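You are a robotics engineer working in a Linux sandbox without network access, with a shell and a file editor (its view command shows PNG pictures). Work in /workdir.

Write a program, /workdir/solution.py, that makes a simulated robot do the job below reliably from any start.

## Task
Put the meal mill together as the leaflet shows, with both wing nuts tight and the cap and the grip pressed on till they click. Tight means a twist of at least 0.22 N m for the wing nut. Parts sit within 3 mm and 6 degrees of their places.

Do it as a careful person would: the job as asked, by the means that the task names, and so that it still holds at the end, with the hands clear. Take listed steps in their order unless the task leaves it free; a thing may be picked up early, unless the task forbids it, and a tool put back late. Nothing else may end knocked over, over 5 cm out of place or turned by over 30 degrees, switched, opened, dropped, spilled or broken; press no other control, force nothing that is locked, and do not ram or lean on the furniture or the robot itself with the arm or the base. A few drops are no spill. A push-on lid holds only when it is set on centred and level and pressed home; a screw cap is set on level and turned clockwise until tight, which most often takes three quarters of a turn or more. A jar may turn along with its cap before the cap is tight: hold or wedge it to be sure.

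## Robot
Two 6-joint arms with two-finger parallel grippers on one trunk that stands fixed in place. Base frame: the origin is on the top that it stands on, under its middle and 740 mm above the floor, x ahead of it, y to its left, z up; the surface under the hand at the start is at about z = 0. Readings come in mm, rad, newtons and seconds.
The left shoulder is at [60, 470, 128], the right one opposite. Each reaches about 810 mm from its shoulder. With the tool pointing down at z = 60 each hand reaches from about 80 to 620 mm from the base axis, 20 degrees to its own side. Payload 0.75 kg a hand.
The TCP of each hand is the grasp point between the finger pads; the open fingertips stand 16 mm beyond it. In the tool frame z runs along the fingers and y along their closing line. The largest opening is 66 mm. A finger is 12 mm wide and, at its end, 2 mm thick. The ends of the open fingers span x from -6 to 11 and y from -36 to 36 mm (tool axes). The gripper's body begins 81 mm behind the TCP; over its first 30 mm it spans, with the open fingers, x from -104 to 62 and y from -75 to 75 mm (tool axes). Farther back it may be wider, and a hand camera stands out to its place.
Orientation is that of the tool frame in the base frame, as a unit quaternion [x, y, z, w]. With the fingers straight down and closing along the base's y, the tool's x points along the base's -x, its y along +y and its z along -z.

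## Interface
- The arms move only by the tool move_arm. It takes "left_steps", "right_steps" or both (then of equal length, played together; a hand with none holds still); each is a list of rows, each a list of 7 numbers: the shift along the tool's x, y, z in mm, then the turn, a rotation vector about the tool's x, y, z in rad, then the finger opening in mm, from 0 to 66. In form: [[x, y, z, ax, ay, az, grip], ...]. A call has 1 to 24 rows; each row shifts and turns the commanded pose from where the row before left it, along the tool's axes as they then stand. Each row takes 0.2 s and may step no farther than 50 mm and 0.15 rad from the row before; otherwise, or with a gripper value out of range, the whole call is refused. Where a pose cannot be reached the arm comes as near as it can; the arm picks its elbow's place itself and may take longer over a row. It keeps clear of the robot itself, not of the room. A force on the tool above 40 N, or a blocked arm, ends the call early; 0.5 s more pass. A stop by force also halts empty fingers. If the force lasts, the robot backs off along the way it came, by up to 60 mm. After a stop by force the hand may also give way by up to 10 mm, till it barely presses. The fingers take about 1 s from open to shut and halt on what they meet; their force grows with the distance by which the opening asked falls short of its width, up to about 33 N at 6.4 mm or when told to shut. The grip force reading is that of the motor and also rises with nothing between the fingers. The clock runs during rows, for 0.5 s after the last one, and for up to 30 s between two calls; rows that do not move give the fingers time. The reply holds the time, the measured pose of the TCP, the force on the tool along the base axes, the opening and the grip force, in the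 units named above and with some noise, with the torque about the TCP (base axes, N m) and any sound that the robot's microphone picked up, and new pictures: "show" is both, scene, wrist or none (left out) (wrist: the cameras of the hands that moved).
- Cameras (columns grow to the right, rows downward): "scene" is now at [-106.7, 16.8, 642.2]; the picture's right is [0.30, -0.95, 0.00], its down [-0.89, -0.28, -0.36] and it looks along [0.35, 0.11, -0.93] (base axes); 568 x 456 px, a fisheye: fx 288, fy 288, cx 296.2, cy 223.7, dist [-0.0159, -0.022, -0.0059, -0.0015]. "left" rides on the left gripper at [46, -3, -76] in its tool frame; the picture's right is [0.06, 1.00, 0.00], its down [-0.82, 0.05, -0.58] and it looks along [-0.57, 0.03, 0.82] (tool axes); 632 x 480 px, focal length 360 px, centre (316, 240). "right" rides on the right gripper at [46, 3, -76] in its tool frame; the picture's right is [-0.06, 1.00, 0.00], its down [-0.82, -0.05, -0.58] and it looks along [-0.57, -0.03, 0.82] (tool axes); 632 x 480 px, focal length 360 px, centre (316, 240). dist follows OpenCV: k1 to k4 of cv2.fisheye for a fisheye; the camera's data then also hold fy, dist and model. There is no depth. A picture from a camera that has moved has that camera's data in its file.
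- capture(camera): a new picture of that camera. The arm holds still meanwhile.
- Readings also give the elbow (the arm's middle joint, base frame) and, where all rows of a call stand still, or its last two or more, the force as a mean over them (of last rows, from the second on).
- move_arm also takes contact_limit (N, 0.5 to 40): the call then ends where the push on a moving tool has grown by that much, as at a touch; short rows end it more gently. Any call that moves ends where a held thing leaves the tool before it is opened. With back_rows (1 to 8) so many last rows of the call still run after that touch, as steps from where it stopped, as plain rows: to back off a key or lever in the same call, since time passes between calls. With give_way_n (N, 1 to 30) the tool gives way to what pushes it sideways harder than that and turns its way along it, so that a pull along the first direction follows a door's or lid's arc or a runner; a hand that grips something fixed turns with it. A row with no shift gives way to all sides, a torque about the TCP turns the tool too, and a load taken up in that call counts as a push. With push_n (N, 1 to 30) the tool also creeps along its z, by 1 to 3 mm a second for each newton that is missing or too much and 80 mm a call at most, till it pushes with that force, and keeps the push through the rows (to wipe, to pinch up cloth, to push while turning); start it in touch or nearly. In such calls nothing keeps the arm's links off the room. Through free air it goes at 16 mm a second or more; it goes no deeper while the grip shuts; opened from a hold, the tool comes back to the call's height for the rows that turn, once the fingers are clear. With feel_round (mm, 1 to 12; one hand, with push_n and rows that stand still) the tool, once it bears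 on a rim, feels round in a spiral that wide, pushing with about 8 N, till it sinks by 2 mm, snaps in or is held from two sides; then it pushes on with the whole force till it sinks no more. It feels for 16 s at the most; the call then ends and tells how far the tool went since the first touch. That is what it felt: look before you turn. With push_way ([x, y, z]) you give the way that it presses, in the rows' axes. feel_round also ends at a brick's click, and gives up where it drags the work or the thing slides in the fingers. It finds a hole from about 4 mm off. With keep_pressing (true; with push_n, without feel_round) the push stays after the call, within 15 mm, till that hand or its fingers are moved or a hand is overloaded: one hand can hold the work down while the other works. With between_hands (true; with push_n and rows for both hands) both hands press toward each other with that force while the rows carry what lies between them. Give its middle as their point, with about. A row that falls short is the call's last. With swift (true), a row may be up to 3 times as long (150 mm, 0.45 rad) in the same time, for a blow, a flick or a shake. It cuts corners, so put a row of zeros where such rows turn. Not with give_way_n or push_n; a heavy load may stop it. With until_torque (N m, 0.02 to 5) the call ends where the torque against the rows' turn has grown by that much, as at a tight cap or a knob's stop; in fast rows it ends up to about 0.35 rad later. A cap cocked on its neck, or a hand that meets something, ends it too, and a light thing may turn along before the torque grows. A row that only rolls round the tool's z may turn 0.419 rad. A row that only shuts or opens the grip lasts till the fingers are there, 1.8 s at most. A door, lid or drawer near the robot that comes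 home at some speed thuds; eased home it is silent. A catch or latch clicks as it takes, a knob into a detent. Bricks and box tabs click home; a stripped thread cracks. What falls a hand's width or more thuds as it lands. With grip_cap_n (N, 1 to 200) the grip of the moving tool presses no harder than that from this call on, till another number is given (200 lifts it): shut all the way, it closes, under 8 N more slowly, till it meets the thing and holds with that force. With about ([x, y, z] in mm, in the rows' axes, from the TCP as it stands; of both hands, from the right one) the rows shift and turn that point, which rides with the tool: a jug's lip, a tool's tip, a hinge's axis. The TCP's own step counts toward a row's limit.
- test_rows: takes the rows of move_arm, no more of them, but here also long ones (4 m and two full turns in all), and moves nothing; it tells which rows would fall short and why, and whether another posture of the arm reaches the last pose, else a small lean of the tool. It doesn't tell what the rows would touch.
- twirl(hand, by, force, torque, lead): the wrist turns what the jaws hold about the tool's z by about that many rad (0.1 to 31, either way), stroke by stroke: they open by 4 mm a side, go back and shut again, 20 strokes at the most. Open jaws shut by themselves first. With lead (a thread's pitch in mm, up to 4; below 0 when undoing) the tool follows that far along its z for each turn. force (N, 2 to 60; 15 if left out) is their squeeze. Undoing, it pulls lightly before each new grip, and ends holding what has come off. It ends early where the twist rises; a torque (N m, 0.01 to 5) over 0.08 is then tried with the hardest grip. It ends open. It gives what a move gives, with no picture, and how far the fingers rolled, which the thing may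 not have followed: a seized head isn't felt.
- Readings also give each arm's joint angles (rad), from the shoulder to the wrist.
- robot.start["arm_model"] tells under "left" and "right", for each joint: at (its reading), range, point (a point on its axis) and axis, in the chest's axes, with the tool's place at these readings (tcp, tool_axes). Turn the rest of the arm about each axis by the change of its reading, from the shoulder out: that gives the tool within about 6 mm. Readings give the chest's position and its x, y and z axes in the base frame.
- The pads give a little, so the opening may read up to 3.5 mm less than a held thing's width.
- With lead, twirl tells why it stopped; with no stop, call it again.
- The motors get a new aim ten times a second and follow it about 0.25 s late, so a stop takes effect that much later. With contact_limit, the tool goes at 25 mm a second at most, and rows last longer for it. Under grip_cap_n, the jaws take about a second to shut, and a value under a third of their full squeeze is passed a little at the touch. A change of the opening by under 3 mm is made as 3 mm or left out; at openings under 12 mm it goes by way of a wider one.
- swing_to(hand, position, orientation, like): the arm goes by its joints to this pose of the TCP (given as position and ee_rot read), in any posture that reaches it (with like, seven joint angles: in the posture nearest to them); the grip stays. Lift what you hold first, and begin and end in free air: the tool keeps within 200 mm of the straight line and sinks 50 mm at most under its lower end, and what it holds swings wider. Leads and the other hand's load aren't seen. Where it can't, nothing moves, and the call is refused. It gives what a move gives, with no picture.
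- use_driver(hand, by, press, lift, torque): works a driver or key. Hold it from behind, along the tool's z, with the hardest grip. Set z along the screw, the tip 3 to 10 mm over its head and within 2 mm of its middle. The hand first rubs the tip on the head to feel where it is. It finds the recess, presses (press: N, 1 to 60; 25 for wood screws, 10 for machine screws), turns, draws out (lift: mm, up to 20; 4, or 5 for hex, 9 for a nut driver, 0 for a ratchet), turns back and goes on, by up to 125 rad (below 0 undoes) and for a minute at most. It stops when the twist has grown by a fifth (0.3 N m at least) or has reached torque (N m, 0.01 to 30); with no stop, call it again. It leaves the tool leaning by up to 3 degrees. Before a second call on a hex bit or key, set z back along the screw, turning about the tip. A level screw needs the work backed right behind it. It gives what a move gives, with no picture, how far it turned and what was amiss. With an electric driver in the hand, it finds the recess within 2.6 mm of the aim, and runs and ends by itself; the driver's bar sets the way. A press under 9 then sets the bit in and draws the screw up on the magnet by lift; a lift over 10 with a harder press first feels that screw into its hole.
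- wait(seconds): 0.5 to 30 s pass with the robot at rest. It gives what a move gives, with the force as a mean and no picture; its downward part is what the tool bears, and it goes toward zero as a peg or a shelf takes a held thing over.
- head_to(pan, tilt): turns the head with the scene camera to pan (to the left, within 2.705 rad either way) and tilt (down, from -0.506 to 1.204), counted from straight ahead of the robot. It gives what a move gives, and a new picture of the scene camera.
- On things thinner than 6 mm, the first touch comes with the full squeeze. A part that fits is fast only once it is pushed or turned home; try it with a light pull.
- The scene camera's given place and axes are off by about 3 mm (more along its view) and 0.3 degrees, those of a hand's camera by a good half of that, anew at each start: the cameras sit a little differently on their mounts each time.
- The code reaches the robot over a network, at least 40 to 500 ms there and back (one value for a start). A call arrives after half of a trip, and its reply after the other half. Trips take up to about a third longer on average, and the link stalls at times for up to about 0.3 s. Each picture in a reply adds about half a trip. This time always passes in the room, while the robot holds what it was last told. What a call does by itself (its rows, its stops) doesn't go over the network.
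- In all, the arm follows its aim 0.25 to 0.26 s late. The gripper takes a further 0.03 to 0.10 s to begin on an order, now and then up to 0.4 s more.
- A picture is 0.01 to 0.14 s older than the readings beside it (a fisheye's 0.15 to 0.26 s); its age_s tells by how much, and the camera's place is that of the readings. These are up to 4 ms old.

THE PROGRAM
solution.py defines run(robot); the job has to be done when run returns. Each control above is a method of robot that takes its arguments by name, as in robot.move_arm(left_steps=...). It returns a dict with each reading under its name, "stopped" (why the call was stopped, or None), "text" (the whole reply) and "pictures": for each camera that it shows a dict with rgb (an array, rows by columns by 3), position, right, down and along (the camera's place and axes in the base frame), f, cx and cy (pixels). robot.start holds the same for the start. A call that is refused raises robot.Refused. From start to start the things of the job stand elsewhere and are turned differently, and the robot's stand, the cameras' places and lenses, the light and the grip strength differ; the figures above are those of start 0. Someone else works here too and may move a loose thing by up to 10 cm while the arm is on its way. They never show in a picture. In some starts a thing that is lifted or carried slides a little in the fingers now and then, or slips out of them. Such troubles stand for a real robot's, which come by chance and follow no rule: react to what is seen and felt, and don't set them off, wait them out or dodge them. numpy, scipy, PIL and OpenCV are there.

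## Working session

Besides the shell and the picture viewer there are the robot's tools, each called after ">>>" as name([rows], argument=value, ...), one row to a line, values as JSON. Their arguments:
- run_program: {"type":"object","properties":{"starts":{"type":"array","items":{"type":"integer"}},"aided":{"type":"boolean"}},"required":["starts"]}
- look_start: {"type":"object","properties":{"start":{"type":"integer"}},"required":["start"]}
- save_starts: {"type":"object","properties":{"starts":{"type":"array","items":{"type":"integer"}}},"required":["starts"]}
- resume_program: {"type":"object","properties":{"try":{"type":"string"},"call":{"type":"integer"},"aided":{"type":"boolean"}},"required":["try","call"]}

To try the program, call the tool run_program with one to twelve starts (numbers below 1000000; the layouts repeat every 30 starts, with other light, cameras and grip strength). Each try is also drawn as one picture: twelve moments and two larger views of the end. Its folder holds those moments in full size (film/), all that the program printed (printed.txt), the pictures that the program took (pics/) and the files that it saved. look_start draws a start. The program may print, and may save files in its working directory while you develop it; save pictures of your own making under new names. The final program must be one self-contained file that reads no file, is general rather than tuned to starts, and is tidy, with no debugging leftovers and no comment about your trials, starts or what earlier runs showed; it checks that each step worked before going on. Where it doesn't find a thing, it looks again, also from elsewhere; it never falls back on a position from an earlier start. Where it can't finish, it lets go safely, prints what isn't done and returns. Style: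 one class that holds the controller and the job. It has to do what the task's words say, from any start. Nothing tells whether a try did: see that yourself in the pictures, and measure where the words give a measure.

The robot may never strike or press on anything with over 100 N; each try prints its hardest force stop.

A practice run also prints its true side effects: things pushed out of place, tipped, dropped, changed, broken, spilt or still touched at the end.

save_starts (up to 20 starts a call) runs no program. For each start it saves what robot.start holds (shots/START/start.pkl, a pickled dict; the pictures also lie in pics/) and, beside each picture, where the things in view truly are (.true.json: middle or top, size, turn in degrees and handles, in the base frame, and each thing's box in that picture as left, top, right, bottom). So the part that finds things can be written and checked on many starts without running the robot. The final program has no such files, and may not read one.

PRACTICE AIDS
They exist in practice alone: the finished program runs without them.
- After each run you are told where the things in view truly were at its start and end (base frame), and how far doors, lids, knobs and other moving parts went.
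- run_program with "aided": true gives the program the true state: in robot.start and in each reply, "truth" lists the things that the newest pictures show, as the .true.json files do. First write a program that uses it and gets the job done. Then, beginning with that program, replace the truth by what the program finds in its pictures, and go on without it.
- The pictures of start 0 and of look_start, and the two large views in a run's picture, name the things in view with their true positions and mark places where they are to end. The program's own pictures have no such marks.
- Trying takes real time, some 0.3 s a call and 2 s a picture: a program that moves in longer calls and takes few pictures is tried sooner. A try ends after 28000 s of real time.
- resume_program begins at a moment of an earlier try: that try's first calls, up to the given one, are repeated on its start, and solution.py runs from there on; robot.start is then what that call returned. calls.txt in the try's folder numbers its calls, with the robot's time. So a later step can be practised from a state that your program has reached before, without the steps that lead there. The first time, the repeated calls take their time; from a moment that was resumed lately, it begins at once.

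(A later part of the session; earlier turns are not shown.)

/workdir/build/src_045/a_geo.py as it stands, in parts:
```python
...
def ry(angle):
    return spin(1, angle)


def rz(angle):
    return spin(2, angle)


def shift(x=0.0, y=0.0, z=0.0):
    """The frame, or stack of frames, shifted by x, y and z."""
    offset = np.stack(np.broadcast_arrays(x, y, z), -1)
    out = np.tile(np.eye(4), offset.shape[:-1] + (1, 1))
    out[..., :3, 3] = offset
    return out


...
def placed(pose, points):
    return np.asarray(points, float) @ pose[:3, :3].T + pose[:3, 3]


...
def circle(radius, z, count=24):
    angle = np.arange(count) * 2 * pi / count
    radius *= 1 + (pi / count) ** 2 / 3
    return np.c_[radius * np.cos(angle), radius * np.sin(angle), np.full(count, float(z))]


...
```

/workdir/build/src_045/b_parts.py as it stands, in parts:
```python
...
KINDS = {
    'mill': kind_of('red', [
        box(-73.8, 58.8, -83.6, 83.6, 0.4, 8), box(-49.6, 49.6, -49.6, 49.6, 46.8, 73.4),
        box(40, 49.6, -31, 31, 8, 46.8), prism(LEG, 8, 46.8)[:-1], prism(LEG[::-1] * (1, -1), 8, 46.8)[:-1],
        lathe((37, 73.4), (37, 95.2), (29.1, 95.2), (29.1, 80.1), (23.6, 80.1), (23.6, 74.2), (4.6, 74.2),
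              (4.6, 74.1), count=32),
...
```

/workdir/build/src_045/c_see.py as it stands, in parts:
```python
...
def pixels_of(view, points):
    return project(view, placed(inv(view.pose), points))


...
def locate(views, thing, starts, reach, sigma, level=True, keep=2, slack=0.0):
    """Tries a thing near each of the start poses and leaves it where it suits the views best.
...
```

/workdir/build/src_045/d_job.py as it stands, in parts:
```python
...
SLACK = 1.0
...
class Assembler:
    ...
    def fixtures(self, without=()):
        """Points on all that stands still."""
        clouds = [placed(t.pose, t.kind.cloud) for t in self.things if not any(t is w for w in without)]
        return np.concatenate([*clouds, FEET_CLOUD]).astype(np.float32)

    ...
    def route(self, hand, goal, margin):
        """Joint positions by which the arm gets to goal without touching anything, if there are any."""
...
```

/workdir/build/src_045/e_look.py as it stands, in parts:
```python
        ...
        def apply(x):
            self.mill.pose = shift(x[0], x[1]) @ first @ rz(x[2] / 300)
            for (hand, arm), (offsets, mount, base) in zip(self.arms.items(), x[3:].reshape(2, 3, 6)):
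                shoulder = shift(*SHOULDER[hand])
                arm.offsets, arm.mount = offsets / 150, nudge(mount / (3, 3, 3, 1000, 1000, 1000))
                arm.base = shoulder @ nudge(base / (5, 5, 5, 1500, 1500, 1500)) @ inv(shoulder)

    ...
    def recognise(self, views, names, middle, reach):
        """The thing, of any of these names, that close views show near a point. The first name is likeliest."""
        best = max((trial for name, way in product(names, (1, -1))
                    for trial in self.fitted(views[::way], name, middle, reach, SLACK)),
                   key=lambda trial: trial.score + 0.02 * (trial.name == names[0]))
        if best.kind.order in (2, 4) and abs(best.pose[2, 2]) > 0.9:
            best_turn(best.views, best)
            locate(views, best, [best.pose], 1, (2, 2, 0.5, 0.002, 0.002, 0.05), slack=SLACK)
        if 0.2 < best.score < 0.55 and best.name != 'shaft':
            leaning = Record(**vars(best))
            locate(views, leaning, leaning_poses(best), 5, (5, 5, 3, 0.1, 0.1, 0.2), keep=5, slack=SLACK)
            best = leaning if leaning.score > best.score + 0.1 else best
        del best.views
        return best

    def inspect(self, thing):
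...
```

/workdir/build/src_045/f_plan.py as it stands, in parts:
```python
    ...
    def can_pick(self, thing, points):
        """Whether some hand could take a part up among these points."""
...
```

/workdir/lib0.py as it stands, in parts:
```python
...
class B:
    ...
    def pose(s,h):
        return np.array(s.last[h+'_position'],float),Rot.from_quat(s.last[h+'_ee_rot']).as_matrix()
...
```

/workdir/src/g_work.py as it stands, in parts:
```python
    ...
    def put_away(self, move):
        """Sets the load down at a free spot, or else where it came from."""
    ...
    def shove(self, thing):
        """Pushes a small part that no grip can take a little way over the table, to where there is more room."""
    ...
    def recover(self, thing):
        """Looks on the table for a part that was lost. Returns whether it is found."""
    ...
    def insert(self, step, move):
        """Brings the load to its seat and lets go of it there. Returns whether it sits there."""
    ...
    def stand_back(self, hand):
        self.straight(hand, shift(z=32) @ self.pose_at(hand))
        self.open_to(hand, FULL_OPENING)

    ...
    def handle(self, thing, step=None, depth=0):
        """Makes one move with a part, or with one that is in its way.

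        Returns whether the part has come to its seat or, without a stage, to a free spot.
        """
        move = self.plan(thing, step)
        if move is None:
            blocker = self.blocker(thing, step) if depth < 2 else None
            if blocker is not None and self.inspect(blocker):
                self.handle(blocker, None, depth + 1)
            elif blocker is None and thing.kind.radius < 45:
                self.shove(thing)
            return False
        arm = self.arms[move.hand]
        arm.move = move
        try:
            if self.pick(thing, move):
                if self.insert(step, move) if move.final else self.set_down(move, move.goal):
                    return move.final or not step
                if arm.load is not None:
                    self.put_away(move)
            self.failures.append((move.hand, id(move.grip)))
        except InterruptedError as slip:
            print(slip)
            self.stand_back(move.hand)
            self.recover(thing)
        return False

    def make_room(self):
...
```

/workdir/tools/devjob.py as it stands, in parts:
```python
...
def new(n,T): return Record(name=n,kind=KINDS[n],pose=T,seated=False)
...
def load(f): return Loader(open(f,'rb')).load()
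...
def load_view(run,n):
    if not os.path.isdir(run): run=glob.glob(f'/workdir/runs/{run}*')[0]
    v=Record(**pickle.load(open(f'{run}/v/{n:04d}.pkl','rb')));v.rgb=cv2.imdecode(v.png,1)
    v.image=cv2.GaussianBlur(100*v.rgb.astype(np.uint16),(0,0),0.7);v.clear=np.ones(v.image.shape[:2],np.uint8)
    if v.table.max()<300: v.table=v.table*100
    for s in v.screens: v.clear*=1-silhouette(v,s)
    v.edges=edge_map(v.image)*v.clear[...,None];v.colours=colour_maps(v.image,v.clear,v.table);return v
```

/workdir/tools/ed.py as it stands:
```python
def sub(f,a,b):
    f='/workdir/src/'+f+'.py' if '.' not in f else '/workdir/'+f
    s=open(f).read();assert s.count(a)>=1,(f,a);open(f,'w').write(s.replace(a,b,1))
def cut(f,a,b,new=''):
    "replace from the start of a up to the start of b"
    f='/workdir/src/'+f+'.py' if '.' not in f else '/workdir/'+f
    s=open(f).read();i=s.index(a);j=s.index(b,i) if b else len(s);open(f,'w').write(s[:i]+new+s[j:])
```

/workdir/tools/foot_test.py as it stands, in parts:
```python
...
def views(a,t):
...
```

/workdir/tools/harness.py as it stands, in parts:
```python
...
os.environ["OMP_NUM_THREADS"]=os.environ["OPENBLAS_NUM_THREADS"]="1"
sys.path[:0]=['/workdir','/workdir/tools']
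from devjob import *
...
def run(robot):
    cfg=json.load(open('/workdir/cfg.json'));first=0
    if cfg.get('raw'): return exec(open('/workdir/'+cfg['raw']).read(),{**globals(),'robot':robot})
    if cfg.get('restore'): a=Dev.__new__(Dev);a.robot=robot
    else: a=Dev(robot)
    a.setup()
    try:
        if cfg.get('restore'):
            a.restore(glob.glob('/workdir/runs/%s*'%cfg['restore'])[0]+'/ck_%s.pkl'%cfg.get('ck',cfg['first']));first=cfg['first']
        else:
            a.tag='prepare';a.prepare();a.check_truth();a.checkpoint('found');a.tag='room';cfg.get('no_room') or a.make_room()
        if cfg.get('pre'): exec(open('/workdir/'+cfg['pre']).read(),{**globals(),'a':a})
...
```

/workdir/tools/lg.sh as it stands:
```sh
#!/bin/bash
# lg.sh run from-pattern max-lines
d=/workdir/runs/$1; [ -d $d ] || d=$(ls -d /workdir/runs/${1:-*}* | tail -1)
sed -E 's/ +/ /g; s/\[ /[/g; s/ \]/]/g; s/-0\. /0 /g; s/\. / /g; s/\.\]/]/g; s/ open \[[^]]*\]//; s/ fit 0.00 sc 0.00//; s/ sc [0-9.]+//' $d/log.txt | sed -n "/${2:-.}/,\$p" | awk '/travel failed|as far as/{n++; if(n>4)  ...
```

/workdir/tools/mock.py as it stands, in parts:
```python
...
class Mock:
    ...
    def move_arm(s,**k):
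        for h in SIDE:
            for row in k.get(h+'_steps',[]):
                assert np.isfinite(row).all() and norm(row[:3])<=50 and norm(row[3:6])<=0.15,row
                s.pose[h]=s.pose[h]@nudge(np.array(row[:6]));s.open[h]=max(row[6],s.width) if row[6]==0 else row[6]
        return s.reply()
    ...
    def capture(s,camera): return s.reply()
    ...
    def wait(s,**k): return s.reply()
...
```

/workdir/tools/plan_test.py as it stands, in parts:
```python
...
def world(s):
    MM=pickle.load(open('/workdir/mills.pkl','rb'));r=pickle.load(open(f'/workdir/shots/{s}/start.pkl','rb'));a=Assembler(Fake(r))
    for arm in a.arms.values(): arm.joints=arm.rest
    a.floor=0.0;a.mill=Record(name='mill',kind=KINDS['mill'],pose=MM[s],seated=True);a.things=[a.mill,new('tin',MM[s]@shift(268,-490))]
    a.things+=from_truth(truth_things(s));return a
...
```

```bash
cd /workdir; python tools/pics.py 049_start204 105 110 120 129 132 146; cat tools/shove_test.py tools/insp_test.py; cat tools/devjob.py; grep -n "FEET\b\|FEET =\|FEET_CLOUD =" -A2 src/b_models.py src/a_geo.py | head -30; grep -n "def leaning_poses" -A14 src/*.py; grep -n "def locate" -A42 src/c_see.py;  grep -n "def resting_poses" -A10 src/*.py
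```

```text
from plan_test import *
a=world(26);a.things=[a.mill];log=[]
a.park=lambda h:None;a.open_to=lambda *k:None
def travel(hand,goal,margin=25.0):
    r=a.route(hand,goal,margin) or a.route(hand,goal,margin/2.5);return bool(r)
a.travel=travel;a.straight=lambda *k,**o:True
for name,rest in(('wing nut',0),('wing nut',2),('spacer',1),('cap',1),('ring burr',0),('grip',1)):
  for r in (126,134,142):
    out=[];t0=time.time()
    for yaw in (0,50,90,200):
        head=-0.8;K=KINDS[name];p=SHOULDER['left'][:2]+(r+max(0,K.radius-22))*np.array([np.cos(head),np.sin(head)])
        t=new(name,shift(*p)@rz(head+radians(yaw))@K.rests[rest]);a.things=[a.mill,t]
        a.shove(t);out.append(round(norm((middle_of(t)-SHOULDER['left'])[:2])))
    print(name,rest,r,out,'%.1fs'%((time.time()-t0)/4),flush=True)
from devjob import *
import devjob,dev
only=os.environ.get('ONLY')
for d in [d for p in sys.argv[1:] for d in sorted(glob.glob('/workdir/runs/%s*'%p))]:
    a=Assembler.__new__(Assembler);vars(a).update(load(d+'/ck_0.pkl')['state']);B=pickle.load(open(d+'/book.pkl','rb'));t0=time.time();out=[]
    for n,P,m,N in B:
        if only and n not in only.split(','): continue
        V=[load_view(d,k) for k in N];K=KINDS[n]
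        if os.environ.get('REV'): V=V[::-1]
        rivals=[o for o in KINDS if o!=n and KINDS[o].grips and KINDS[o].colour==K.colour and 0.6<KINDS[o].radius/K.radius<1.6 and K.radius<45]
        b=a.recognise(V,[n],m,12+K.radius/4);rs=[(o,a.recognise(V,[o],m,12+K.radius/4).score) for o in rivals]
        e=norm(middle_of(b)-placed(P,K.middle));ax=np.degrees(np.arccos(np.clip(b.pose[:3,2]@P[:3,2],-1,1)))
        R=inv(P)@b.pose;yaw=0 if K.order==ROUND or abs(P[2,2])<0.9 else (np.degrees(np.arctan2(R[1,0],R[0,0]))+180/K.order)%(360/K.order)-180/K.order
        r=max(rs,key=lambda x:x[1],default=('',0))
        flag='!!' if e>6 or min(ax,180-ax)>8 or abs(yaw)>6 or r[1]>b.score-0.05 or b.score<0.45 else ''
        out.append('%s%s %.2f/%.2f e%.0f%s%s%s'%(flag,n[:5],b.score,b.fit,e,' ax%.0f'%ax if ax>4 else '',' yaw%.0f'%yaw if abs(yaw)>2.5 else '',' (%s %.2f)'%(r[0][:4],r[1]) if r[1]>b.score-0.2 else ''))
    print(d[-11:],'%.0fs'%(time.time()-t0),' | '.join(out))
from dev import *
import io
NAME={'meal pan':'pan','mill shaft':'shaft','feed worm':'worm','crank grip':'grip','shaft cap':'cap'}
def truth_things(start):
    seen={}
    for c in ('scene','left','right'):
        for t in json.load(open(f'/workdir/shots/{start%30}/pics/000_{c}.true.json'))['things']: seen[(t['name'],tuple(t['centre']))]=t
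    return list(seen.values())
def truth_pose(t):
    n=NAME.get(t['name'],t['name']);K=KINDS[n];c=np.array(t['centre'])
    yaw=radians(t['yaw'])+(pi/2 if n in('bridge','hopper') else 0)
    if t['tilt']<20: R=rz(yaw)
    elif t['tilt']>160: R=rz(yaw)@ry(pi)
    else: R=rz(yaw)@rx(radians(90 if n!='grip' else 87))@rz(-pi/2)
    return n,shift(*c)@R@shift(*-K.middle)
def new(n,T): return Record(name=n,kind=KINDS[n],pose=T,seated=False)
def keep_outs(M): return [new('leaflet',M),new('tin',M@shift(268,-490))]
def from_truth(L):
    out=[]
    for t in L:
        if t['name'] in('peg board','shaft block','bridge rest'): continue
        n,T=truth_pose(t);out.append(new(n,T))
        if n=='shaft': out.append(new('block',T@shift(30,0,-6)@rz(pi/2)))
        if n=='bridge': out.append(new('rest',T@shift(0,0,-12)))
    return out
def start_no(): return int(os.getcwd().split('start')[-1].split('_')[0])
class Saver(pickle.Pickler):
    def persistent_id(self,o):
        if isinstance(o,Record):
            for n,k in KINDS.items():
                if k is o: return n
class Loader(pickle.Unpickler):
    def persistent_load(self,n): return KINDS[n]
def save(o,f):
    with open(f,'wb') as h: Saver(h).dump(o)
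def load(f): return Loader(open(f,'rb')).load()
class Spy:
    "counts and logs the calls"
    def __init__(self,robot,job): self.r=robot;self.start=robot.start;self.Refused=robot.Refused;self.job=job;self.n=0;self.limit=1e9;self.truth=None;self.log=[];self.spent=0
    def __getattr__(self,name):
        f=getattr(self.r,name)
        def call(**k):
            if self.n>self.limit: self.limit+=60;raise RuntimeError('call limit')
            t=time.time();r=f(**k);self.spent+=time.time()-t;self.n+=1;self.last=r
            if r.get('truth'): self.truth=r['truth']
            if name not in('capture','test_rows'):
                self.log.append(dict(n=self.n,name=name,args=k,reply={a:b for a,b in r.items() if a not in('pictures','truth') and (a!='text' or r['stopped'] or r.get('heard'))},aim={h:a.aim for h,a in self.job.arms.items()},lag={h:a.lag for h,a in self.job.arms.items()},way={h:a.way for h,a in self.job.arms.items()}))
                extra=[l for l in r['text'].split('\n') if any(w in l.lower() for w in('heard','click','snap','thud','sound','felt','feel','crack','as far as','twist','slid'))]
                if r['stopped'] or extra: self.job.say('   [%d %s] %s %s'%(self.n,name,r['stopped'],' | '.join(extra)[:400]))
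            return r
        return call
class Logged:
    "keeps every view, with the things as they were believed, for later study"
    tag=''
    def setup(self):
        self.robot=Spy(self.robot,self);self.views=[];self.t0=time.time();self.out=open('log.txt','w')
    def say(self,*a): print(*a,file=self.out,flush=True)
    def look(self,camera):
        v=super().look(camera);r=self.robot.last
        v.rgb=r['pictures'][camera]['rgb'];v.tag=self.tag;v.truth=r.get('truth');v.n=self.robot.n;v.pose0=v.pose;v.table=self.table_colour[camera]
        v.before=[(t.name,t.pose,t.seated) for t in self.things];self.pending=getattr(self,'pending',[])+[v]
        if self.tag=='prepare': self.flush()
        return v
    def flush(self,keep=False):
        os.makedirs('v',exist_ok=True)
        for v in getattr(self,'pending',[]):
            d={k:x for k,x in vars(v).items() if k not in('image','edges','clear','colours','rgb','open')};d['after']=[(t.name,t.pose,t.seated) for t in self.things]
            d['png']=cv2.imencode('.png',v.rgb)[1];pickle.dump(d,open('v/%04d.pkl'%v.n,'wb'));del v.rgb
        self.pending=[]
    def report(self,what,thing,ref):
        e=step_of(inv(ref)@thing.pose);e[:3]=ref[:3,:3]@e[:3];e[3:]=np.degrees(ref[:3,:3]@e[3:])
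        V=[v.n for v in getattr(self,'pending',[])];self.flush()
        self.say('  %4d %-22s d=%s r=%s fit %.2f sc %.2f open %s %s'%(self.robot.n,what,e[:3].round(1),e[3:].round(1),getattr(thing,'fit',0),getattr(thing,'score',0),[round(a.opening,1) for a in self.arms.values()],V or ''))
    def true(self,names):
        T=getattr(self.robot,'truth',None)
        if isinstance(T,dict): T=T['things']
        if isinstance(T,list): self.say('      TRUE',' ; '.join('%s %s y%d t%d'%(t['name'],np.round(t['centre']).astype(int),t['yaw'],t['tilt']) for t in T if NAME.get(t['name'],t['name']) in names and t['centre'][2]>24))
    def survey(self,views):
        V=super().survey(views)
        if not hasattr(self,'views_n'): self.views_n=[v.n for v in V];self.view_poses=[v.pose for v in V];self.say('misfit',len(self.misfit),np.sqrt((self.misfit**2).mean(0)),'views',len(V))
        self.flush();return V
    def check_truth(self):
        import find_test;self.found=[];bad,sc,ex=find_test.check(self,'start%d'%start_no());self.say('FOUND bad',bad,'missing',self.missing())
    def search(self,name,everywhere):
        self.say('  SEARCH',name,everywhere);super().search(name,everywhere);self.flush();self.say('   got',[(t.name,middle_of(t).round(),round(float(t.score),2)) for t in self.all_named(name) if not t.seated],'missing',self.missing())
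    def misplaced(self):
        r=super().misplaced();self.say('  misplaced',[t.name for t in r]);return r
    def peek(self,hand,thing):
        if self.robot.start.get('truth'): self.true((thing.name,'crank'))
    def sight(self,hand,*a,**k):
        V=super().sight(hand,*a,**k);T=self.turning_parts()
        self.say('      views',[(round(float(np.degrees(np.arctan2(*v.pose[1::-1,2])))),round(float(np.degrees(np.arcsin(-v.pose[2,2]))))) for v in V],'shaft lean %s yaw %.0f'%(np.degrees(T[0].pose[:2,2]).round(1),np.degrees(np.arctan2(*T[0].pose[1::-1,0]))%90) if T else '','trim',step_of(self.arms[hand].trim)[:3].round(1));return V
    def screw(self,thing,most):
        r=super().screw(thing,most);self.true((thing.name,'bridge'));self.say('  tight',r,'most',most);return r
    def shove(self,thing):
        b=middle_of(thing);super().shove(thing);self.say('  SHOVE',thing.name,b.round(),middle_of(thing).round())
    def check_pan(self):
        self.say('  CHECK PAN');super().check_pan();self.true(('pan',))
    def recover(self,thing):
        self.say('  RECOVER',thing.name);r=super().recover(thing);self.say('  recovered',r);return r
    def put_away(self,move):
        self.say('  PUT AWAY');return super().put_away(move)
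    def insert(self,step,move):
        r=super().insert(step,move);self.true((step.name,'shaft','crank'));return r
    def inspect(self,thing):
        b=thing.pose;n=thing.name;r=super().inspect(thing);self.report('inspect %s%s'%(n,'' if r else ' NO '+thing.name),thing,b);return r
    def plan(self,thing,step=None,without=()):
        t=time.time();m=super().plan(thing,step,without)
        if len(without): return m
        self.say('  plan',thing.name,'NONE' if m is None else '%s pitch %d final %s moves %d drop %.0f to %s'%(m.hand,round(np.degrees(np.arctan2(-m.grip.pose[2,0],-m.grip.pose[2,2]))),m.final,m.moves,m.drop,m.goal[:3,3].round()),'%.1fs'%(time.time()-t));return m
    def travel(self,hand,goal,*a,**k):
        r=super().travel(hand,goal,*a,**k)
        if not r: self.say('  travel failed',hand,np.round(goal,2))
        return r
    def checkpoint(self,name):
        self.flush();d={k:v for k,v in vars(self).items() if k not in('robot','views','out','pending','reply','t0','found')}
        save(dict(state=d,n=self.robot.n),f'ck_{name}.pkl');pickle.dump(self.robot.log,open('calls.pkl','wb'))
        self.say('CHECKPOINT',name,'call',self.robot.n,'real %.0f (robot %.0f) clock %.0f'%(time.time()-self.t0,self.robot.spent,self.reply['clock']))
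    def restore(self,f):
        D=load(f);self.floor=0.0;vars(self).update(D['state']);self.robot.n=D['n'];self.reply=self.robot.start
def load_view(run,n):
    if not os.path.isdir(run): run=glob.glob(f'/workdir/runs/{run}*')[0]
    v=Record(**pickle.load(open(f'{run}/v/{n:04d}.pkl','rb')));v.rgb=cv2.imdecode(v.png,1)
    v.image=cv2.GaussianBlur(100*v.rgb.astype(np.uint16),(0,0),0.7);v.clear=np.ones(v.image.shape[:2],np.uint8)
    if v.table.max()<300: v.table=v.table*100
    for s in v.screens: v.clear*=1-silhouette(v,s)
    v.edges=edge_map(v.image)*v.clear[...,None];v.colours=colour_maps(v.image,v.clear,v.table);return v
src/b_models.py:64:FEET = solid(rod((-10, 0, -10), (-70, 0, 680), 42), lathe((58, 0), (58, 60), (0, 60)),
src/b_models.py-65-             *(loft + shoulder * (1, 1, 0) for shoulder in SHOULDER.values() for loft in (
src/b_models.py-66-                 lathe((112, 0), (112, 14), (72, 16), (72, 85), (60, 90), (60, 165), (0, 165)),
--
src/b_models.py:68:FEET_CLOUD = cloud_of(FEET, 10)
src/c_see.py:369:def leaning_poses(thing, rises=(6, 12, 20)):
src/c_see.py-370-    """A thing's pose, and those in which it leans on something with one side."""
src/c_see.py-371-    middle, corners, poses = shift(*middle_of(thing)), thing.kind.mesh.corners, [thing.pose]
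src/c_see.py-372-    for rise, heading in product(rises, radians(np.arange(0, 360, 45))):
src/c_see.py-373-        pose = middle @ rz(heading) @ ry(rise / (2 * thing.kind.radius)) @ rz(-heading) @ inv(middle) @ thing.pose
src/c_see.py-374-        poses.append(shift(z=placed(thing.pose, corners)[:, 2].min() - placed(pose, corners)[:, 2].min()) @ pose)
src/c_see.py-375-    return poses
src/c_see.py-376-
src/c_see.py-377-
src/c_see.py-378-CELL = 3.0
src/c_see.py-379-
src/c_see.py-380-
src/c_see.py-381-def sample(view, layer, points):
src/c_see.py-382-    """The values of a layer of the picture at a grid of points; 0 outside of it."""
src/c_see.py-383-    seen = placed(inv(view.pose), points)
330:def locate(views, thing, starts, reach, sigma, level=True, keep=2, slack=0.0):
331-    """Tries a thing near each of the start poses and leaves it where it suits the views best.
332-
333-    From a start it may shift by reach mm: on its level, or else across the first view.
334-    The other views may be out by about slack mm; they are returned as they then stand.
335-    """
336-    view, kind, trials = views[0], thing.kind, []
337-    for pose in starts:
338-        middle = placed(pose, kind.middle)
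339-        scale = scale_at(view, middle)
340-        offset, score = best_shift(view, kind, pose, int(reach * scale))
341-        moved = (ground(view, pixels_of(view, middle) + offset, middle[2]) - middle if level
342-                 else view.pose[:3, :2] @ offset / scale)
343-        trials.append((score, shift(*moved) @ pose))
344-    results, axes = [], []
345-    for _, pose in sorted(trials, key=lambda trial: -trial[0]):
346-        alike = [axis @ pose[:3, 2] for axis in axes if abs(axis[2] - pose[2, 2]) < 0.5]
347-        if sum(same > 0 for same in alike) >= keep or len(alike) > keep:
348-            continue
349-        thing.pose, seen = pose, [view, *(Record(**vars(other)) for other in views[1:])]
350-        axes.append(pose[:3, 2])
351-        eased = [loose(other, (slack, slack, slack, 0, 0, 0)) for other in seen[1:] if slack]
352-        refine(seen, [thing], [loose(thing, sigma, shift(*middle_of(thing))), *eased], (6, 4, 3, 2),
353-               search=int(4 * slack * scale))
354-        strain = sum(norm(free.step) ** 2 for free in eased) / (30 * slack**2 + 1e-9)
355-        results.append((np.sqrt(match(seen, kind, thing.pose) * thing.fit) / (1 + strain), thing.fit, thing.pose, seen))
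356-    thing.score, thing.fit, thing.pose, seen = max(results, key=lambda result: result[0])
357-    return seen
358-
359-
360-def resting_poses(kind, x, y, z=0.0, step=20, rests=None):
361-    """The ways that a thing can rest with its middle over a spot, in turns of step degrees."""
362-    poses = []
363-    for rest in rests or kind.rests:
364-        span = 360 // kind.order if abs(rest[2, 2]) > 0.9 else 360
365-        poses += [shift(x, y, z) @ rz(radians(yaw)) @ rest for yaw in range(0, span, step)]
366-    return poses
367-
368-
369-def leaning_poses(thing, rises=(6, 12, 20)):
370-    """A thing's pose, and those in which it leans on something with one side."""
371-    middle, corners, poses = shift(*middle_of(thing)), thing.kind.mesh.corners, [thing.pose]
372-    for rise, heading in product(rises, radians(np.arange(0, 360, 45))):
src/c_see.py:360:def resting_poses(kind, x, y, z=0.0, step=20, rests=None):
src/c_see.py-361-    """The ways that a thing can rest with its middle over a spot, in turns of step degrees."""
src/c_see.py-362-    poses = []
src/c_see.py-363-    for rest in rests or kind.rests:
src/c_see.py-364-        span = 360 // kind.order if abs(rest[2, 2]) > 0.9 else 360
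src/c_see.py-365-        poses += [shift(x, y, z) @ rz(radians(yaw)) @ rest for yaw in range(0, span, step)]
src/c_see.py-366-    return poses
src/c_see.py-367-
src/c_see.py-368-
src/c_see.py-369-def leaning_poses(thing, rises=(6, 12, 20)):
src/c_see.py-370-    """A thing's pose, and those in which it leans on something with one side."""
```

View /workdir/view/a.png

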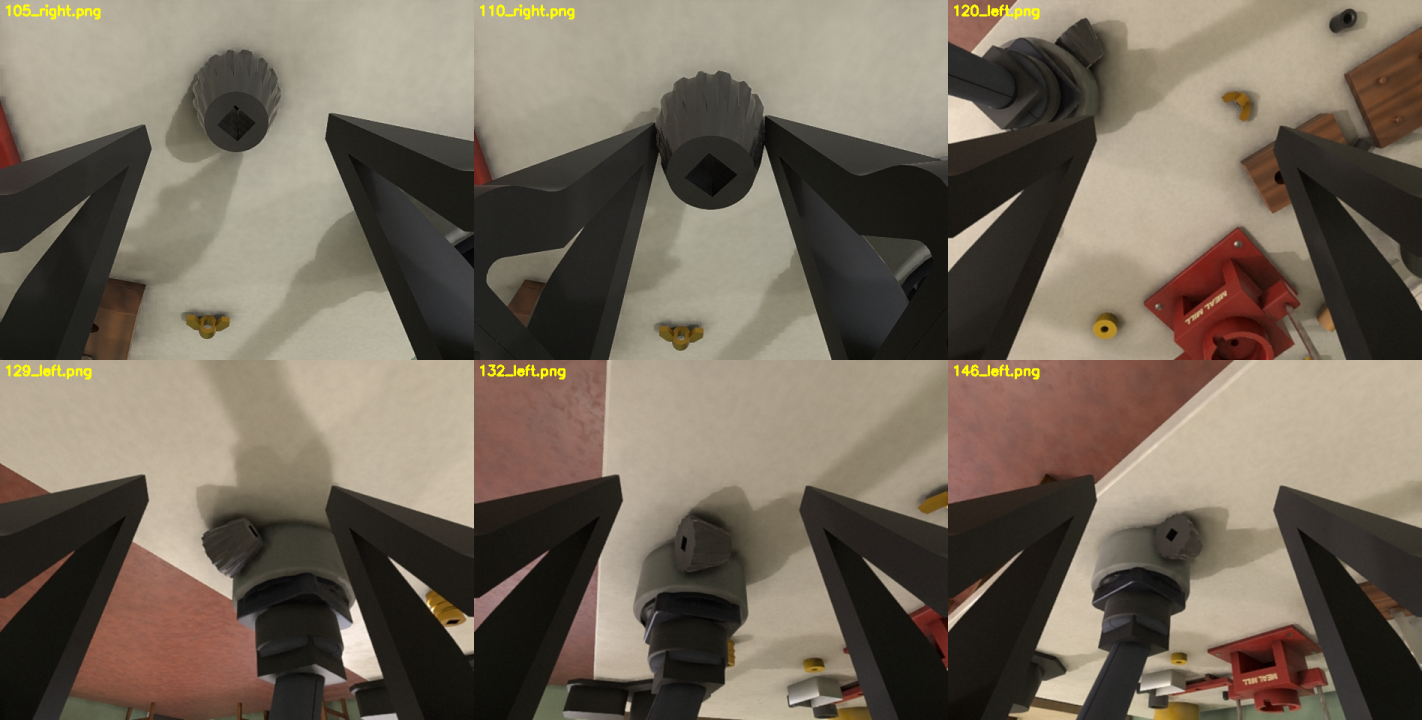

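```bash
cd /workdir; cat > solution.py <<'E'
import numpy as np
from scipy.spatial.transform import Rotation
def run(robot):
    def tell(tag, r):
        T = [t for t in robot.capture(camera='right')['truth'] if 'cone' in t['name']]
        print(tag, r['right_position'], r['right_opening'], r['right_finger_force'], r['right_wrist_force'], r['stopped'], T)
    r = robot.start
    R = Rotation.from_quat(r['right_ee_rot'])
    print('tool z', R.apply([0, 0, 1]).round(2), 'y', R.apply([0, 1, 0]).round(2))
    tell('closed', r)
    for k in range(3):
        up = R.inv().apply([0, 0, 4])
        r = robot.move_arm(right_steps=[[*up.tolist(), 0, 0, 0, 0]] * 3)
        tell('up', r)
    tell('wait', robot.wait(seconds=2))
E
```

```text
(no output)
```

>>> resume_program(try="049_start209", call=95, aided=true)

```text
start 209: the program ran to its end; ended at 289 s after 9 calls; force stops 0; side effects: none; picture: runs/050_start209/film.png
truly, at the start (base frame, mm): meal pan middle [186.0, -215.0, 17.0], turned -106.0 degrees; mill shaft middle [153.0, 133.0, 104.0], turned -117.0 degrees; cone burr middle [126.0, -89.0, 17.0], turned 116.0 degrees; ring burr middle [259.0, -470.0, 14.0], turned -52.0 degrees; feed worm middle [-6.0, -341.0, 16.0], turned -34.0 degrees; hopper middle [473.0, -48.0, 33.0], turned 62.0 degrees; spacer middle [337.0, 124.0, 10.0], turned 173.0 degrees; spacer middle [273.0, 275.0, 10.0], turned -43.0 degrees; bridge middle [415.0, -276.0, 17.0], turned -91.0 degrees; bush middle [98.0, 277.0, 11.0], turned -126.0 degrees; setting ring middle [302.0, -239.0, 7.0], turned -73.0 degrees; crank middle [347.0, -353.0, 23.0], turned 82.0 degrees; wing nut middle [405.0, 110.0, 8.0], turned -11.0 degrees; wing nut middle [412.0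, 310.0, 8.0], turned -119.0 degrees; crank grip middle [386.0, 255.0, 15.0], turned -178.0 degrees; shaft cap middle [488.0, -302.0, 10.0], turned -131.0 degrees
truly, at the end (base frame, mm): meal pan middle [186.0, -215.0, 17.0], turned -106.0 degrees; mill shaft middle [153.0, 133.0, 104.0], turned -117.0 degrees; cone burr middle [124.0, -95.0, 17.0], turned 112.0 degrees; ring burr middle [259.0, -470.0, 14.0], turned -52.0 degrees; feed worm middle [-6.0, -341.0, 16.0], turned -34.0 degrees; hopper middle [473.0, -48.0, 33.0], turned 62.0 degrees; spacer middle [337.0, 124.0, 10.0], turned 173.0 degrees; spacer middle [273.0, 275.0, 10.0], turned -43.0 degrees; bridge middle [415.0, -276.0, 17.0], turned -91.0 degrees; bush middle [98.0, 277.0, 11.0], turned -126.0 degrees; crank middle [347.0, -353.0, 23.0], turned 82.0 degrees; wing nut middle [405.0, 110.0, 8.0], turned -11.0 degrees; wing nut middle [412.0, 310.0, 8.0], turned -119.0 degrees; crank grip middle [386.0, 255.0, 15.0], turned -178.0 degrees; shaft cap middle [488.0, -302.0, 10.0], turned -131.0 degrees; shaft block middle [139.0, 107.0, 13.0], turned -117.0 degrees
tool z [-0.03 -0.03 -1.  ] y [-0.85  0.53  0.01]
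closed [129.8, -93.7, 19.9] 39.4 27.7 [-1.4, -1.2, 2.2] None [{'name': 'cone burr', 'centre': [125.0, -88.0, 17.0], 'size': [41.0, 41.0, 34.0], 'yaw': 116.0, 'tilt': 0, 'foot_top_z': [0.0, 34.0]}]
up [128.8, -98.4, 22.6] 38.1 23.3 [-1.1, 0.3, -3.7] None [{'name': 'cone burr', 'centre': [124.0, -94.0, 17.0], 'size': [41.0, 41.0, 34.0], 'yaw': 114.0, 'tilt': 0, 'foot_top_z': [0.0, 34.0]}]
up [128.4, -100.4, 34.9] 32.1 24.6 [0.6, 1.3, -4.6] None [{'name': 'cone burr', 'centre': [124.0, -95.0, 17.0], 'size': [41.0, 41.0, 34.0], 'yaw': 113.0, 'tilt': 0, 'foot_top_z': [0.0, 34.0]}]
up [129.4, -97.9, 50.5] 0.0 7.8 [0.0, 1.1, -1.8] stopped in row 3 (right hand): the held thing left the tool; the commanded pose is now the measured one [{'name': 'cone burr', 'centre': [124.0, -95.0, 17.0], 'size': [41.0, 41.0, 34.0], 'yaw': 112.0, 'tilt': 0, 'foot_top_z': [0.0, 34.0]}]
wait [129.0, -98.1, 50.6] 0.0 21.6 [-0.9, -2.2, -0.7] None [{'name': 'cone burr', 'centre': [124.0, -95.0, 17.0], 'size': [41.0, 41.0, 34.0], 'yaw': 112.0, 'tilt': 0, 'foot_top_z': [0.0, 34.0]}]
```

```bash
cd /workdir; cp solution.py /tmp/probe_cone.py; cp build/solution_049.py solution.py; ls runs/050_start209/pics; cat tools/plan_test.py | head -30; grep -n "def pointing" -A6 src/a_geo.py; grep -n "def best_shift" -A24 src/c_see.py; grep -n "def match" -A14 src/c_see.py
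```

```text
123_right.json
123_right.png
125_right.json
125_right.png
127_right.json
127_right.png
129_right.json
129_right.png
131_right.json
131_right.png
from devjob import *
class Fake:
    def __init__(s,r): s.start=r;s.n=0
    def test_rows(s,**k): s.n+=1;return {'text':''}
def pitch_of(g): return round(np.degrees(np.arctan2(-g.pose[2,0],-g.pose[2,2])))
def world(s):
    MM=pickle.load(open('/workdir/mills.pkl','rb'));r=pickle.load(open(f'/workdir/shots/{s}/start.pkl','rb'));a=Assembler(Fake(r))
    for arm in a.arms.values(): arm.joints=arm.rest
    a.floor=0.0;a.mill=Record(name='mill',kind=KINDS['mill'],pose=MM[s],seated=True);a.things=[a.mill,new('tin',MM[s]@shift(268,-490))]
    a.things+=from_truth(truth_things(s));return a
def clear(a,t,out,depth=0):
    m=a.plan(t)
    if m is None:
        b=a.blocker(t,None)
        if b is None or depth>1: out.append('STUCK-'+t.name);return False
        if not clear(a,b,out,depth+1): return False
        return clear(a,t,out,depth+1)
    t.pose=m.goal;out.append('[%s]'%t.name);return True
if __name__=='__main__':
  for s in map(int,sys.argv[1:]):
    a=world(s);out=[];t00=time.time()
    for t in a.misplaced(): clear(a,t,out)
    for st in STAGES:
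        l=[t for t in a.things if t.name==st.name and not t.seated]
        if not l: out.append(st.name+':absent');continue
        t=max(l,key=lambda t:t.pose[1,3]*np.sign(st.seat[1,3]));t0=time.time();txt=st.name[:4]+':'
        for k in range(7):
            m=a.plan(t,st)
            if m is None:
                b=a.blocker(t,st)
91:def pointing(yaw, pitch):
92-    """The tool's axes with the fingers down, leant towards the heading yaw by pitch."""
93-    return rz(yaw) @ ry(pi - np.asarray(pitch))
94-
95-
96-# ------------------------------------------------------------------------------ arms
97-
263:def best_shift(view, kind, pose, reach, covers=()):
264-    """The shift in pixels at which a thing at this pose matches the picture best, and how well."""
265-    scores = shift_scores(view, kind, pose, reach, covers)
266-    y, x = np.unravel_index(scores.argmax(), scores.shape)
267-    return np.array([x - reach, y - reach], float) * scores.any(), max(0.0, scores[y, x])
268-
269-
270-def best_offset(views, thing, screens):
271-    """The shift in space, of up to some 10 mm, by which a thing suits all the views best."""
272-    offsets, middle = np.array(list(product(np.arange(-9, 9.1, 0.75), repeat=3))), middle_of(thing)
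273-    merit = -0.002 * (offsets**2).sum(1)
274-    for view in views:
275-        covers = [facing(screen.kind.mesh, inv(view.pose) @ screen.pose) for screen in screens]
276-        moves = np.round(pixels_of(view, middle + offsets) - pixels_of(view, middle)).astype(int)
277-        reach = int(abs(moves).max())
278-        merit += shift_scores(view, thing.kind, thing.pose, reach, covers)[tuple((moves + reach).T[::-1])]
279-    return shift(*offsets[merit.argmax()])
280-
281-
282-def above(values, limit, softness=0.08):
283-    return np.clip((values - limit) / softness + 0.5, 0, 1)
284-
285-
286-def colour_maps(image, clear, table):
287-    """How well each pixel matches each of the things' colours, judged against the table's."""
311:def match(views, kind, pose, reach=0):
312-    """How well a thing at this pose suits the views, from 0 to about 1."""
313-    return np.mean([best_shift(view, kind, pose, reach)[1] for view in views])
314-
315-
316-def agreement(view, mesh, pose):
317-    """How much of a mesh's outline at this pose the picture bears out, less how much it does not."""
318-    line = outline(view, mesh, pose, view.screens, 2.0)
319-    (nx, ny), (x, y) = line.normals.T, np.round(line.pixels).astype(int).T
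320-    return ((view.edges[y, x] / 255 * np.c_[nx * nx - ny * ny, 2 * nx * ny]).sum(1).clip(-0.1, 0.35) - 0.03).sum()
321-
322-
323-def best_turn(views, thing):
324-    """Turns a thing about its own axis to where its lugs, ears or corners suit the views best."""
325-    kind = thing.kind
```

```bash
cd /workdir; cp -r src build/src_049; python - <<'E'
import sys;sys.path.insert(0,'/workdir/tools')
from ed import *
sub('g_work',"""                    self.put_away(move)
            self.failures.append((move.hand, id(move.grip)))
        except InterruptedError as slip:
            print(slip)
            self.stand_back(move.hand)
            self.recover(thing)
        return False
""","""                    self.put_away(move)
        except InterruptedError as slip:
            print(slip)
            self.stand_back(move.hand)
            self.recover(thing)
        self.failures.append((move.hand, id(move.grip)))
        return False
""")
sub('c_see','''CELL = 3.0
''','''def propped_poses(kind, x, y):
    """The poses, with the middle over a spot, in which a thing lies steeply tilted on another one."""
    tilts = [rz(heading) @ ry(tilt) @ rz(-heading)
             for tilt, heading in product(radians([13, 24, 35]), radians(np.arange(0, 360, 45)))]
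    poses = [rz(yaw) @ tilt @ shift(*-kind.middle)
             for yaw, tilt in product(radians(np.arange(0, 360 / kind.order, 12)), tilts)]
    return [shift(x, y, 2 - placed(pose, kind.mesh.corners)[:, 2].min()) @ pose for pose in poses]


CELL = 3.0
''')
sub('e_look',"""        del best.views
        return best
""","""        if best.score < 0.45 and best.name != 'shaft' and best.kind.radius > 35:
            for way in (1, -1):
                propped = Record(**vars(best))
                locate(views[::way], propped, propped_poses(best.kind, *middle[:2]), reach, (5, 5, 5, 0.1, 0.1, 0.2),
                       keep=6, slack=SLACK)
                best = propped if propped.score > max(0.42, best.score + 0.05) else best
        del best.views
        return best
""")
s=open('/workdir/tools/harness.py').read()
s=s.replace("    if cfg.get('restore'): a=Dev","    if cfg.get('fresh'):\n        robot.start=robot.move_arm(left_steps=[[0]*6+[66]],right_steps=[[0]*6+[66]],show='both')\n    if cfg.get('restore'): a=Dev")
open('/workdir/tools/harness.py','w').write(s)
E
python tools/build.py | grep -v lathe; echo '{"fresh":1,"last":1}' > cfg.json; cp tools/harness.py solution.py
```

```text
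unused globals ['run']
no such attribute set() never used {'__init__', 'run'}
lines 2611 long []
```

>>> resume_program(try="049_start209", call=184, aided=true)

```text
start 209: the program ran to its end; ended at 885 s after 142 calls; force stops 0; side effects: none; picture: runs/051_start209/film.png
truly, at the start (base frame, mm): meal pan middle [186.0, -215.0, 17.0], turned -106.0 degrees; mill shaft middle [153.0, 133.0, 104.0], turned -117.0 degrees; cone burr middle [126.0, -89.0, 17.0], turned 116.0 degrees; ring burr middle [259.0, -470.0, 14.0], turned -52.0 degrees; feed worm middle [-6.0, -341.0, 16.0], turned -34.0 degrees; hopper middle [473.0, -48.0, 33.0], turned 62.0 degrees; spacer middle [337.0, 124.0, 10.0], turned 173.0 degrees; spacer middle [273.0, 275.0, 10.0], turned -43.0 degrees; bridge middle [415.0, -276.0, 17.0], turned -91.0 degrees; bush middle [98.0, 277.0, 11.0], turned -126.0 degrees; setting ring middle [302.0, -239.0, 7.0], turned -73.0 degrees; crank middle [347.0, -353.0, 23.0], turned 82.0 degrees; wing nut middle [405.0, 110.0, 8.0], turned -11.0 degrees; wing nut middle [412.0, 310.0, 8.0], turned -119.0 degrees; crank grip middle [386.0, 255.0, 15.0], turned -178.0 degrees; shaft cap middle [488.0, -302.0, 10.0], turned -131.0 degrees
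truly, at the end (base frame, mm): meal pan middle [272.0, -79.0, 25.0], turned -90.0 degrees; mill shaft middle [153.0, 133.0, 104.0], turned -117.0 degrees; cone burr middle [249.0, 99.0, 17.0], turned -113.0 degrees; ring burr middle [259.0, -470.0, 14.0], turned -52.0 degrees; feed worm middle [-6.0, -341.0, 16.0], turned -34.0 degrees; hopper middle [473.0, -48.0, 33.0], turned 62.0 degrees; spacer middle [337.0, 124.0, 10.0], turned 173.0 degrees; spacer middle [273.0, 275.0, 10.0], turned -43.0 degrees; bridge middle [415.0, -276.0, 17.0], turned -91.0 degrees; bush middle [98.0, 277.0, 11.0], turned -126.0 degrees; setting ring middle [302.0, -239.0, 7.0], turned -73.0 degrees; crank middle [347.0, -353.0, 23.0], turned 82.0 degrees; wing nut middle [405.0, 110.0, 8.0], turned -11.0 degrees; wing nut middle [412.0, 310.0, 8.0], turned -119.0 degrees; crank grip middle [386.0, 255.0, 15.0], turned -178.0 degrees; shaft cap middle [488.0, -302.0, 10.0], turned -131.0 degrees
```

```bash
cd /workdir; cp build/solution_049.py solution.py; W=220 tools/lg.sh 051_start209 . 70
```

```text
misfit 18 [0.3 0.33 0.32 0.25 0.25 0.23] views 28
FOUND bad ['pan off 161 tilt 0/0', 'cone burr off 228 tilt 0/0 sc 0.63', 'spacer off 9 tilt 0/0 sc 0.70', 'bridge off 8 tilt 0/0 sc 0.83', 'bush off 8 tilt 0/0 sc 0.79', 'wing nut off 9 tilt 90/90 sc 0.69', 'grip off 9 t
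CHECKPOINT found call 81 real 213 (robot 159) clock 730
 misplaced []
CHECKPOINT 0 call 81 real 213 (robot 159) clock 730
STAGE 0 pan
 86 inspect pan d=[-0.3 -0.8 0.4] r=[-3.9 -3.3 0.4] fit 0.74 [84, 86]
 plan pan right pitch 0 final False moves 2 drop 0 to [536 -381 0] 0.8s
 91 pre-grasp d=[0.2 -0.6 0.2] r=[-0.2 -0.2 0.5] fit 0.62 [91]
 93 grasp d=[-0.6 -0.3 -1.5] r=[-0.2 0 -0.1] 
 96 in hand d=[-1.2 1 0.6] r=[0.2 -0.1 0.1] fit 0.68 [96]
 102 set down d=[0.1 -0.4 0.2] r=[0.1 0 -0.2] fit 0.79 [100]
 108 inspect pan d=[-0.3 0.3 -0.4] r=[0 0 -0.2] fit 0.68 [106, 108]
 plan pan right pitch -8 final True moves 1 drop 0 to [0 0 0] 0.2s
 112 pre-grasp d=[0 -0.3 -0.6] r=[0 -0.3 0.1] fit 0.62 [112]
 114 grasp d=[-0.3 -0.1 -0.5] r=[0 -0.2 0.1] 
 117 in hand d=[-0.4 0 -1.9] r=[-0.5 -0.8 0.1] fit 0.70 [117]
 views [(176, 62)] trim [0 0 0]
 122 sighted d=[-8 1 -1.4] r=[-0.3 0 0.4] fit 0.58 [122]
 123 settled d=[0.5 -0.3 -0.5] r=[-0.4 0 0.2] fit 0.58 
 136 hold moved 0.3 d=[-0.2 -0.2 0.1] r=[0 -0.1 -0.2] fit 0.90 [136]
 136 gate 89/0 short 0.7 d=[88.3 0.4 0.5] r=[0 0.6 0.3] fit 0.90 
 views [(176, 61)] trim [1 -0.4 -2]
 139 let go d=[0.9 0.7 0] r=[0 0 0] fit 1.00 [139]
 TRUE meal pan [272 -79 25] y-90 t0 ; mill shaft [153 133 104] y-117 t0
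CHECKPOINT 1 call 139 real 320 (robot 251) clock 873
CHECKPOINT end call 141 real 327 (robot 258) clock 885
```

```bash
cd /workdir; cat > tools/trunk_test.py <<'E'
"parts that have rolled against the trunk's foot: is there a plan, or a shove that leads to one?"
from plan_test import *
a=world(24);base=[t for t in a.things if not t.kind.grips]
a.park=lambda h:None;a.open_to=lambda *k:None
def travel(hand,goal,margin=25.0):
    r=a.route(hand,goal,margin) or a.route(hand,goal,margin/2.5);return bool(r)
a.travel=travel;a.straight=lambda *k,**o:True
cases=eval(sys.argv[1])
for name,rest,r in cases:
    t0=time.time();txt=[]
    for ang in (97,45,0):
        out=''
        for yaw in (0,45,90,135,225,270):
            K=KINDS[name];p=r*np.array([np.cos(radians(ang)),np.sin(radians(ang))])
            t=new(name,shift(*p)@rz(radians(ang+yaw))@K.rests[rest]);a.things=base+[t]
            for n in range(4):
                if a.can_pick(t,a.fixtures([t])): out+=str(n);break
                b=t.pose;a.shove(t)
                if t.pose is b: out+='x';break
            else: out+='+'
        txt.append(out)
    print(name,rest,r,txt,'%.0fs'%(time.time()-t0),flush=True)
E
(timeout 200 python tools/trunk_test.py "[('cone burr',1,64),('cone burr',0,68),('cone burr',1,76)]" > /tmp/t1.txt 2>&1 &  timeout 200 python tools/trunk_test.py "[('spacer',1,56),('spacer',1,68),('bush',1,60),('grip',1,64)]" > /tmp/t2.txt 2>&1; wait); cat /tmp/t1.txt /tmp/t2.txt; sed -n 50,68p src/b_models.py; head -20 tools/dev.py
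```

```text
cone burr 1 64 ['0xxxxx', '0xxxxx', '0xxxxx'] 22s
cone burr 0 68 ['000000', '000000', '000000'] 3s
cone burr 1 76 ['0xx00x', '00x00x', '00x00x'] 11s
spacer 1 56 ['xxxxxx', 'xxxxxx', 'xxxxxx'] 23s
spacer 1 68 ['0xxxxx', '0xxxxx', '0xxxxx'] 20s
bush 1 60 ['0xxxxx', '0xxxxx', '0xxxxx'] 20s
grip 1 64 ['0xxxxx', '0xxxxx', '0xxxxx'] 23s
    if not len(points):
        return np.inf
    flat = planes.reshape(-1, 4)
    return float((flat[:, :3] @ points.T + flat[:, 3:]).reshape(*planes.shape[:2], -1).max(1).min())


def rod(start, end, radius):
    """The loft of a rod of the robot."""
    axis = unit(np.subtract(end, start))
    u = unit(np.cross(axis, (0.3, 0.5, 0.8)))
    ring = circle(radius, 0, int(radius / 2))[:, :2] @ [u, np.cross(axis, u)]
    return np.linspace(start, end, int(norm(np.subtract(end, start)) / 14) + 2)[:, None] + ring


FEET = solid(rod((-10, 0, -10), (-70, 0, 680), 42), lathe((58, 0), (58, 60), (0, 60)),
             *(loft + shoulder * (1, 1, 0) for shoulder in SHOULDER.values() for loft in (
                 lathe((112, 0), (112, 14), (72, 16), (72, 85), (60, 90), (60, 165), (0, 165)),
                 box(-190, -70, -50, 50, 0, 70))))
FEET_CLOUD = cloud_of(FEET, 10)
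"""dev helpers: load the pieces in src/ as one namespace, draw overlays, fit dimensions"""
import sys,glob,pickle,os,time,json,linecache
sys.path[:0]=['/workdir','/workdir/tools']
SOURCE=''.join(open(_f).read() for _f in sorted(glob.glob(os.environ.get('SRC','/workdir/src')+'/[a-z]_*.py')))
linecache.cache['full.py']=(len(SOURCE),None,SOURCE.splitlines(True),'full.py')
exec(compile(SOURCE,'full.py','exec'))
from mont import mont
np.set_printoptions(precision=2,suppress=True,linewidth=200)
def cam_pose(p):
    T=shift(*p['position']);T[:3,:3]=Rotation.from_matrix(np.array([p['right'],p['down'],p['along']]).T).as_matrix();return T
def read_pose(r,h):
    T=shift(*r[h+'_position']);T[:3,:3]=Rotation.from_quat(r[h+'_ee_rot']).as_matrix();return T
def raw_view(p,pose=None,screens=()):
    image=cv2.GaussianBlur(p['rgb'].astype(np.float32),(0,0),0.7)
    return Record(image=image,rgb=p['rgb'],focal=p['f'],centre=np.array([p['cx'],p['cy']])-0.5,dist=p.get('dist'),pose=cam_pose(p) if pose is None else pose,screens=list(screens),edges=edge_map(image),clear=np.ones(image.shape[:2],np.float32))
def draw(v,things,s=2,crop=None,gam=0.75,at=None,screens=(),dots=True):
    src=getattr(v,'rgb',None);src=v.image if src is None else src
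    im=cv2.resize((255*(src[:,:,::-1]/255)**gam).astype(np.uint8),None,fx=s,fy=s,interpolation=cv2.INTER_CUBIC);allu=[]
    F=[(t,facing(t.kind.mesh,inv(v.pose)@t.pose)) for t in (*things,*screens)]
    for k,t in enumerate(things):
```

```bash
cd /workdir; cat > /tmp/foot.py <<'E'
import sys;sys.path[:0]=['/workdir/tools']
from devjob import *
c=[]
for d in glob.glob('/workdir/runs/047_start20*')+glob.glob('/workdir/runs/051_*')+glob.glob('/workdir/runs/043_*'):
    for f in glob.glob(d+'/v/*.pkl'):
        v=Record(**pickle.load(open(f,'rb')))
        if v.camera=='scene' or v.tag=='prepare': continue
        p=placed(inv(v.pose),np.array([0,0,30.]))
        if p[2]>0 and abs(p[0]/p[2])<0.6 and -0.55<p[1]/p[2]<0.35: c.append((p[2],d,v.n))
c.sort();ims=[]
for z,d,n in c[:4]:
    v=load_view(d,n);im=v.rgb[:,:,::-1].copy();im=(255*(im/255)**0.6).astype(np.uint8)
    for r,h,col in((45,0,(0,255,0)),(58,0,(0,0,255)),(45,30,(0,255,0)),(36,60,(255,255,0)),(30,100,(255,0,255)),(30,150,(255,0,255))):
        P=circle(r,h,60)+(-10-h*0.087 if h>=100 else 0,0,0)
        for u in pixels_of(v,P): cv2.circle(im,tuple(int(x) for x in u),1,col,-1)
    ims.append(im);print(z,d,n,v.pose[:3,3])
cv2.imwrite('/workdir/view/a.png',np.vstack([np.hstack(ims[:2]),np.hstack(ims[2:4])]))
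E
python /tmp/foot.py
```

```text
341.30291071276616 /workdir/runs/047_start201 183 [196.89 -58.08 331.71]
345.92166132772485 /workdir/runs/047_start201 181 [155.57 145.6  331.19]
410.68405519508065 /workdir/runs/043_start88 664 [363.03  81.24 321.77]
438.28353328621523 /workdir/runs/043_start163 394 [ 464.85 -132.99  226.39]
```

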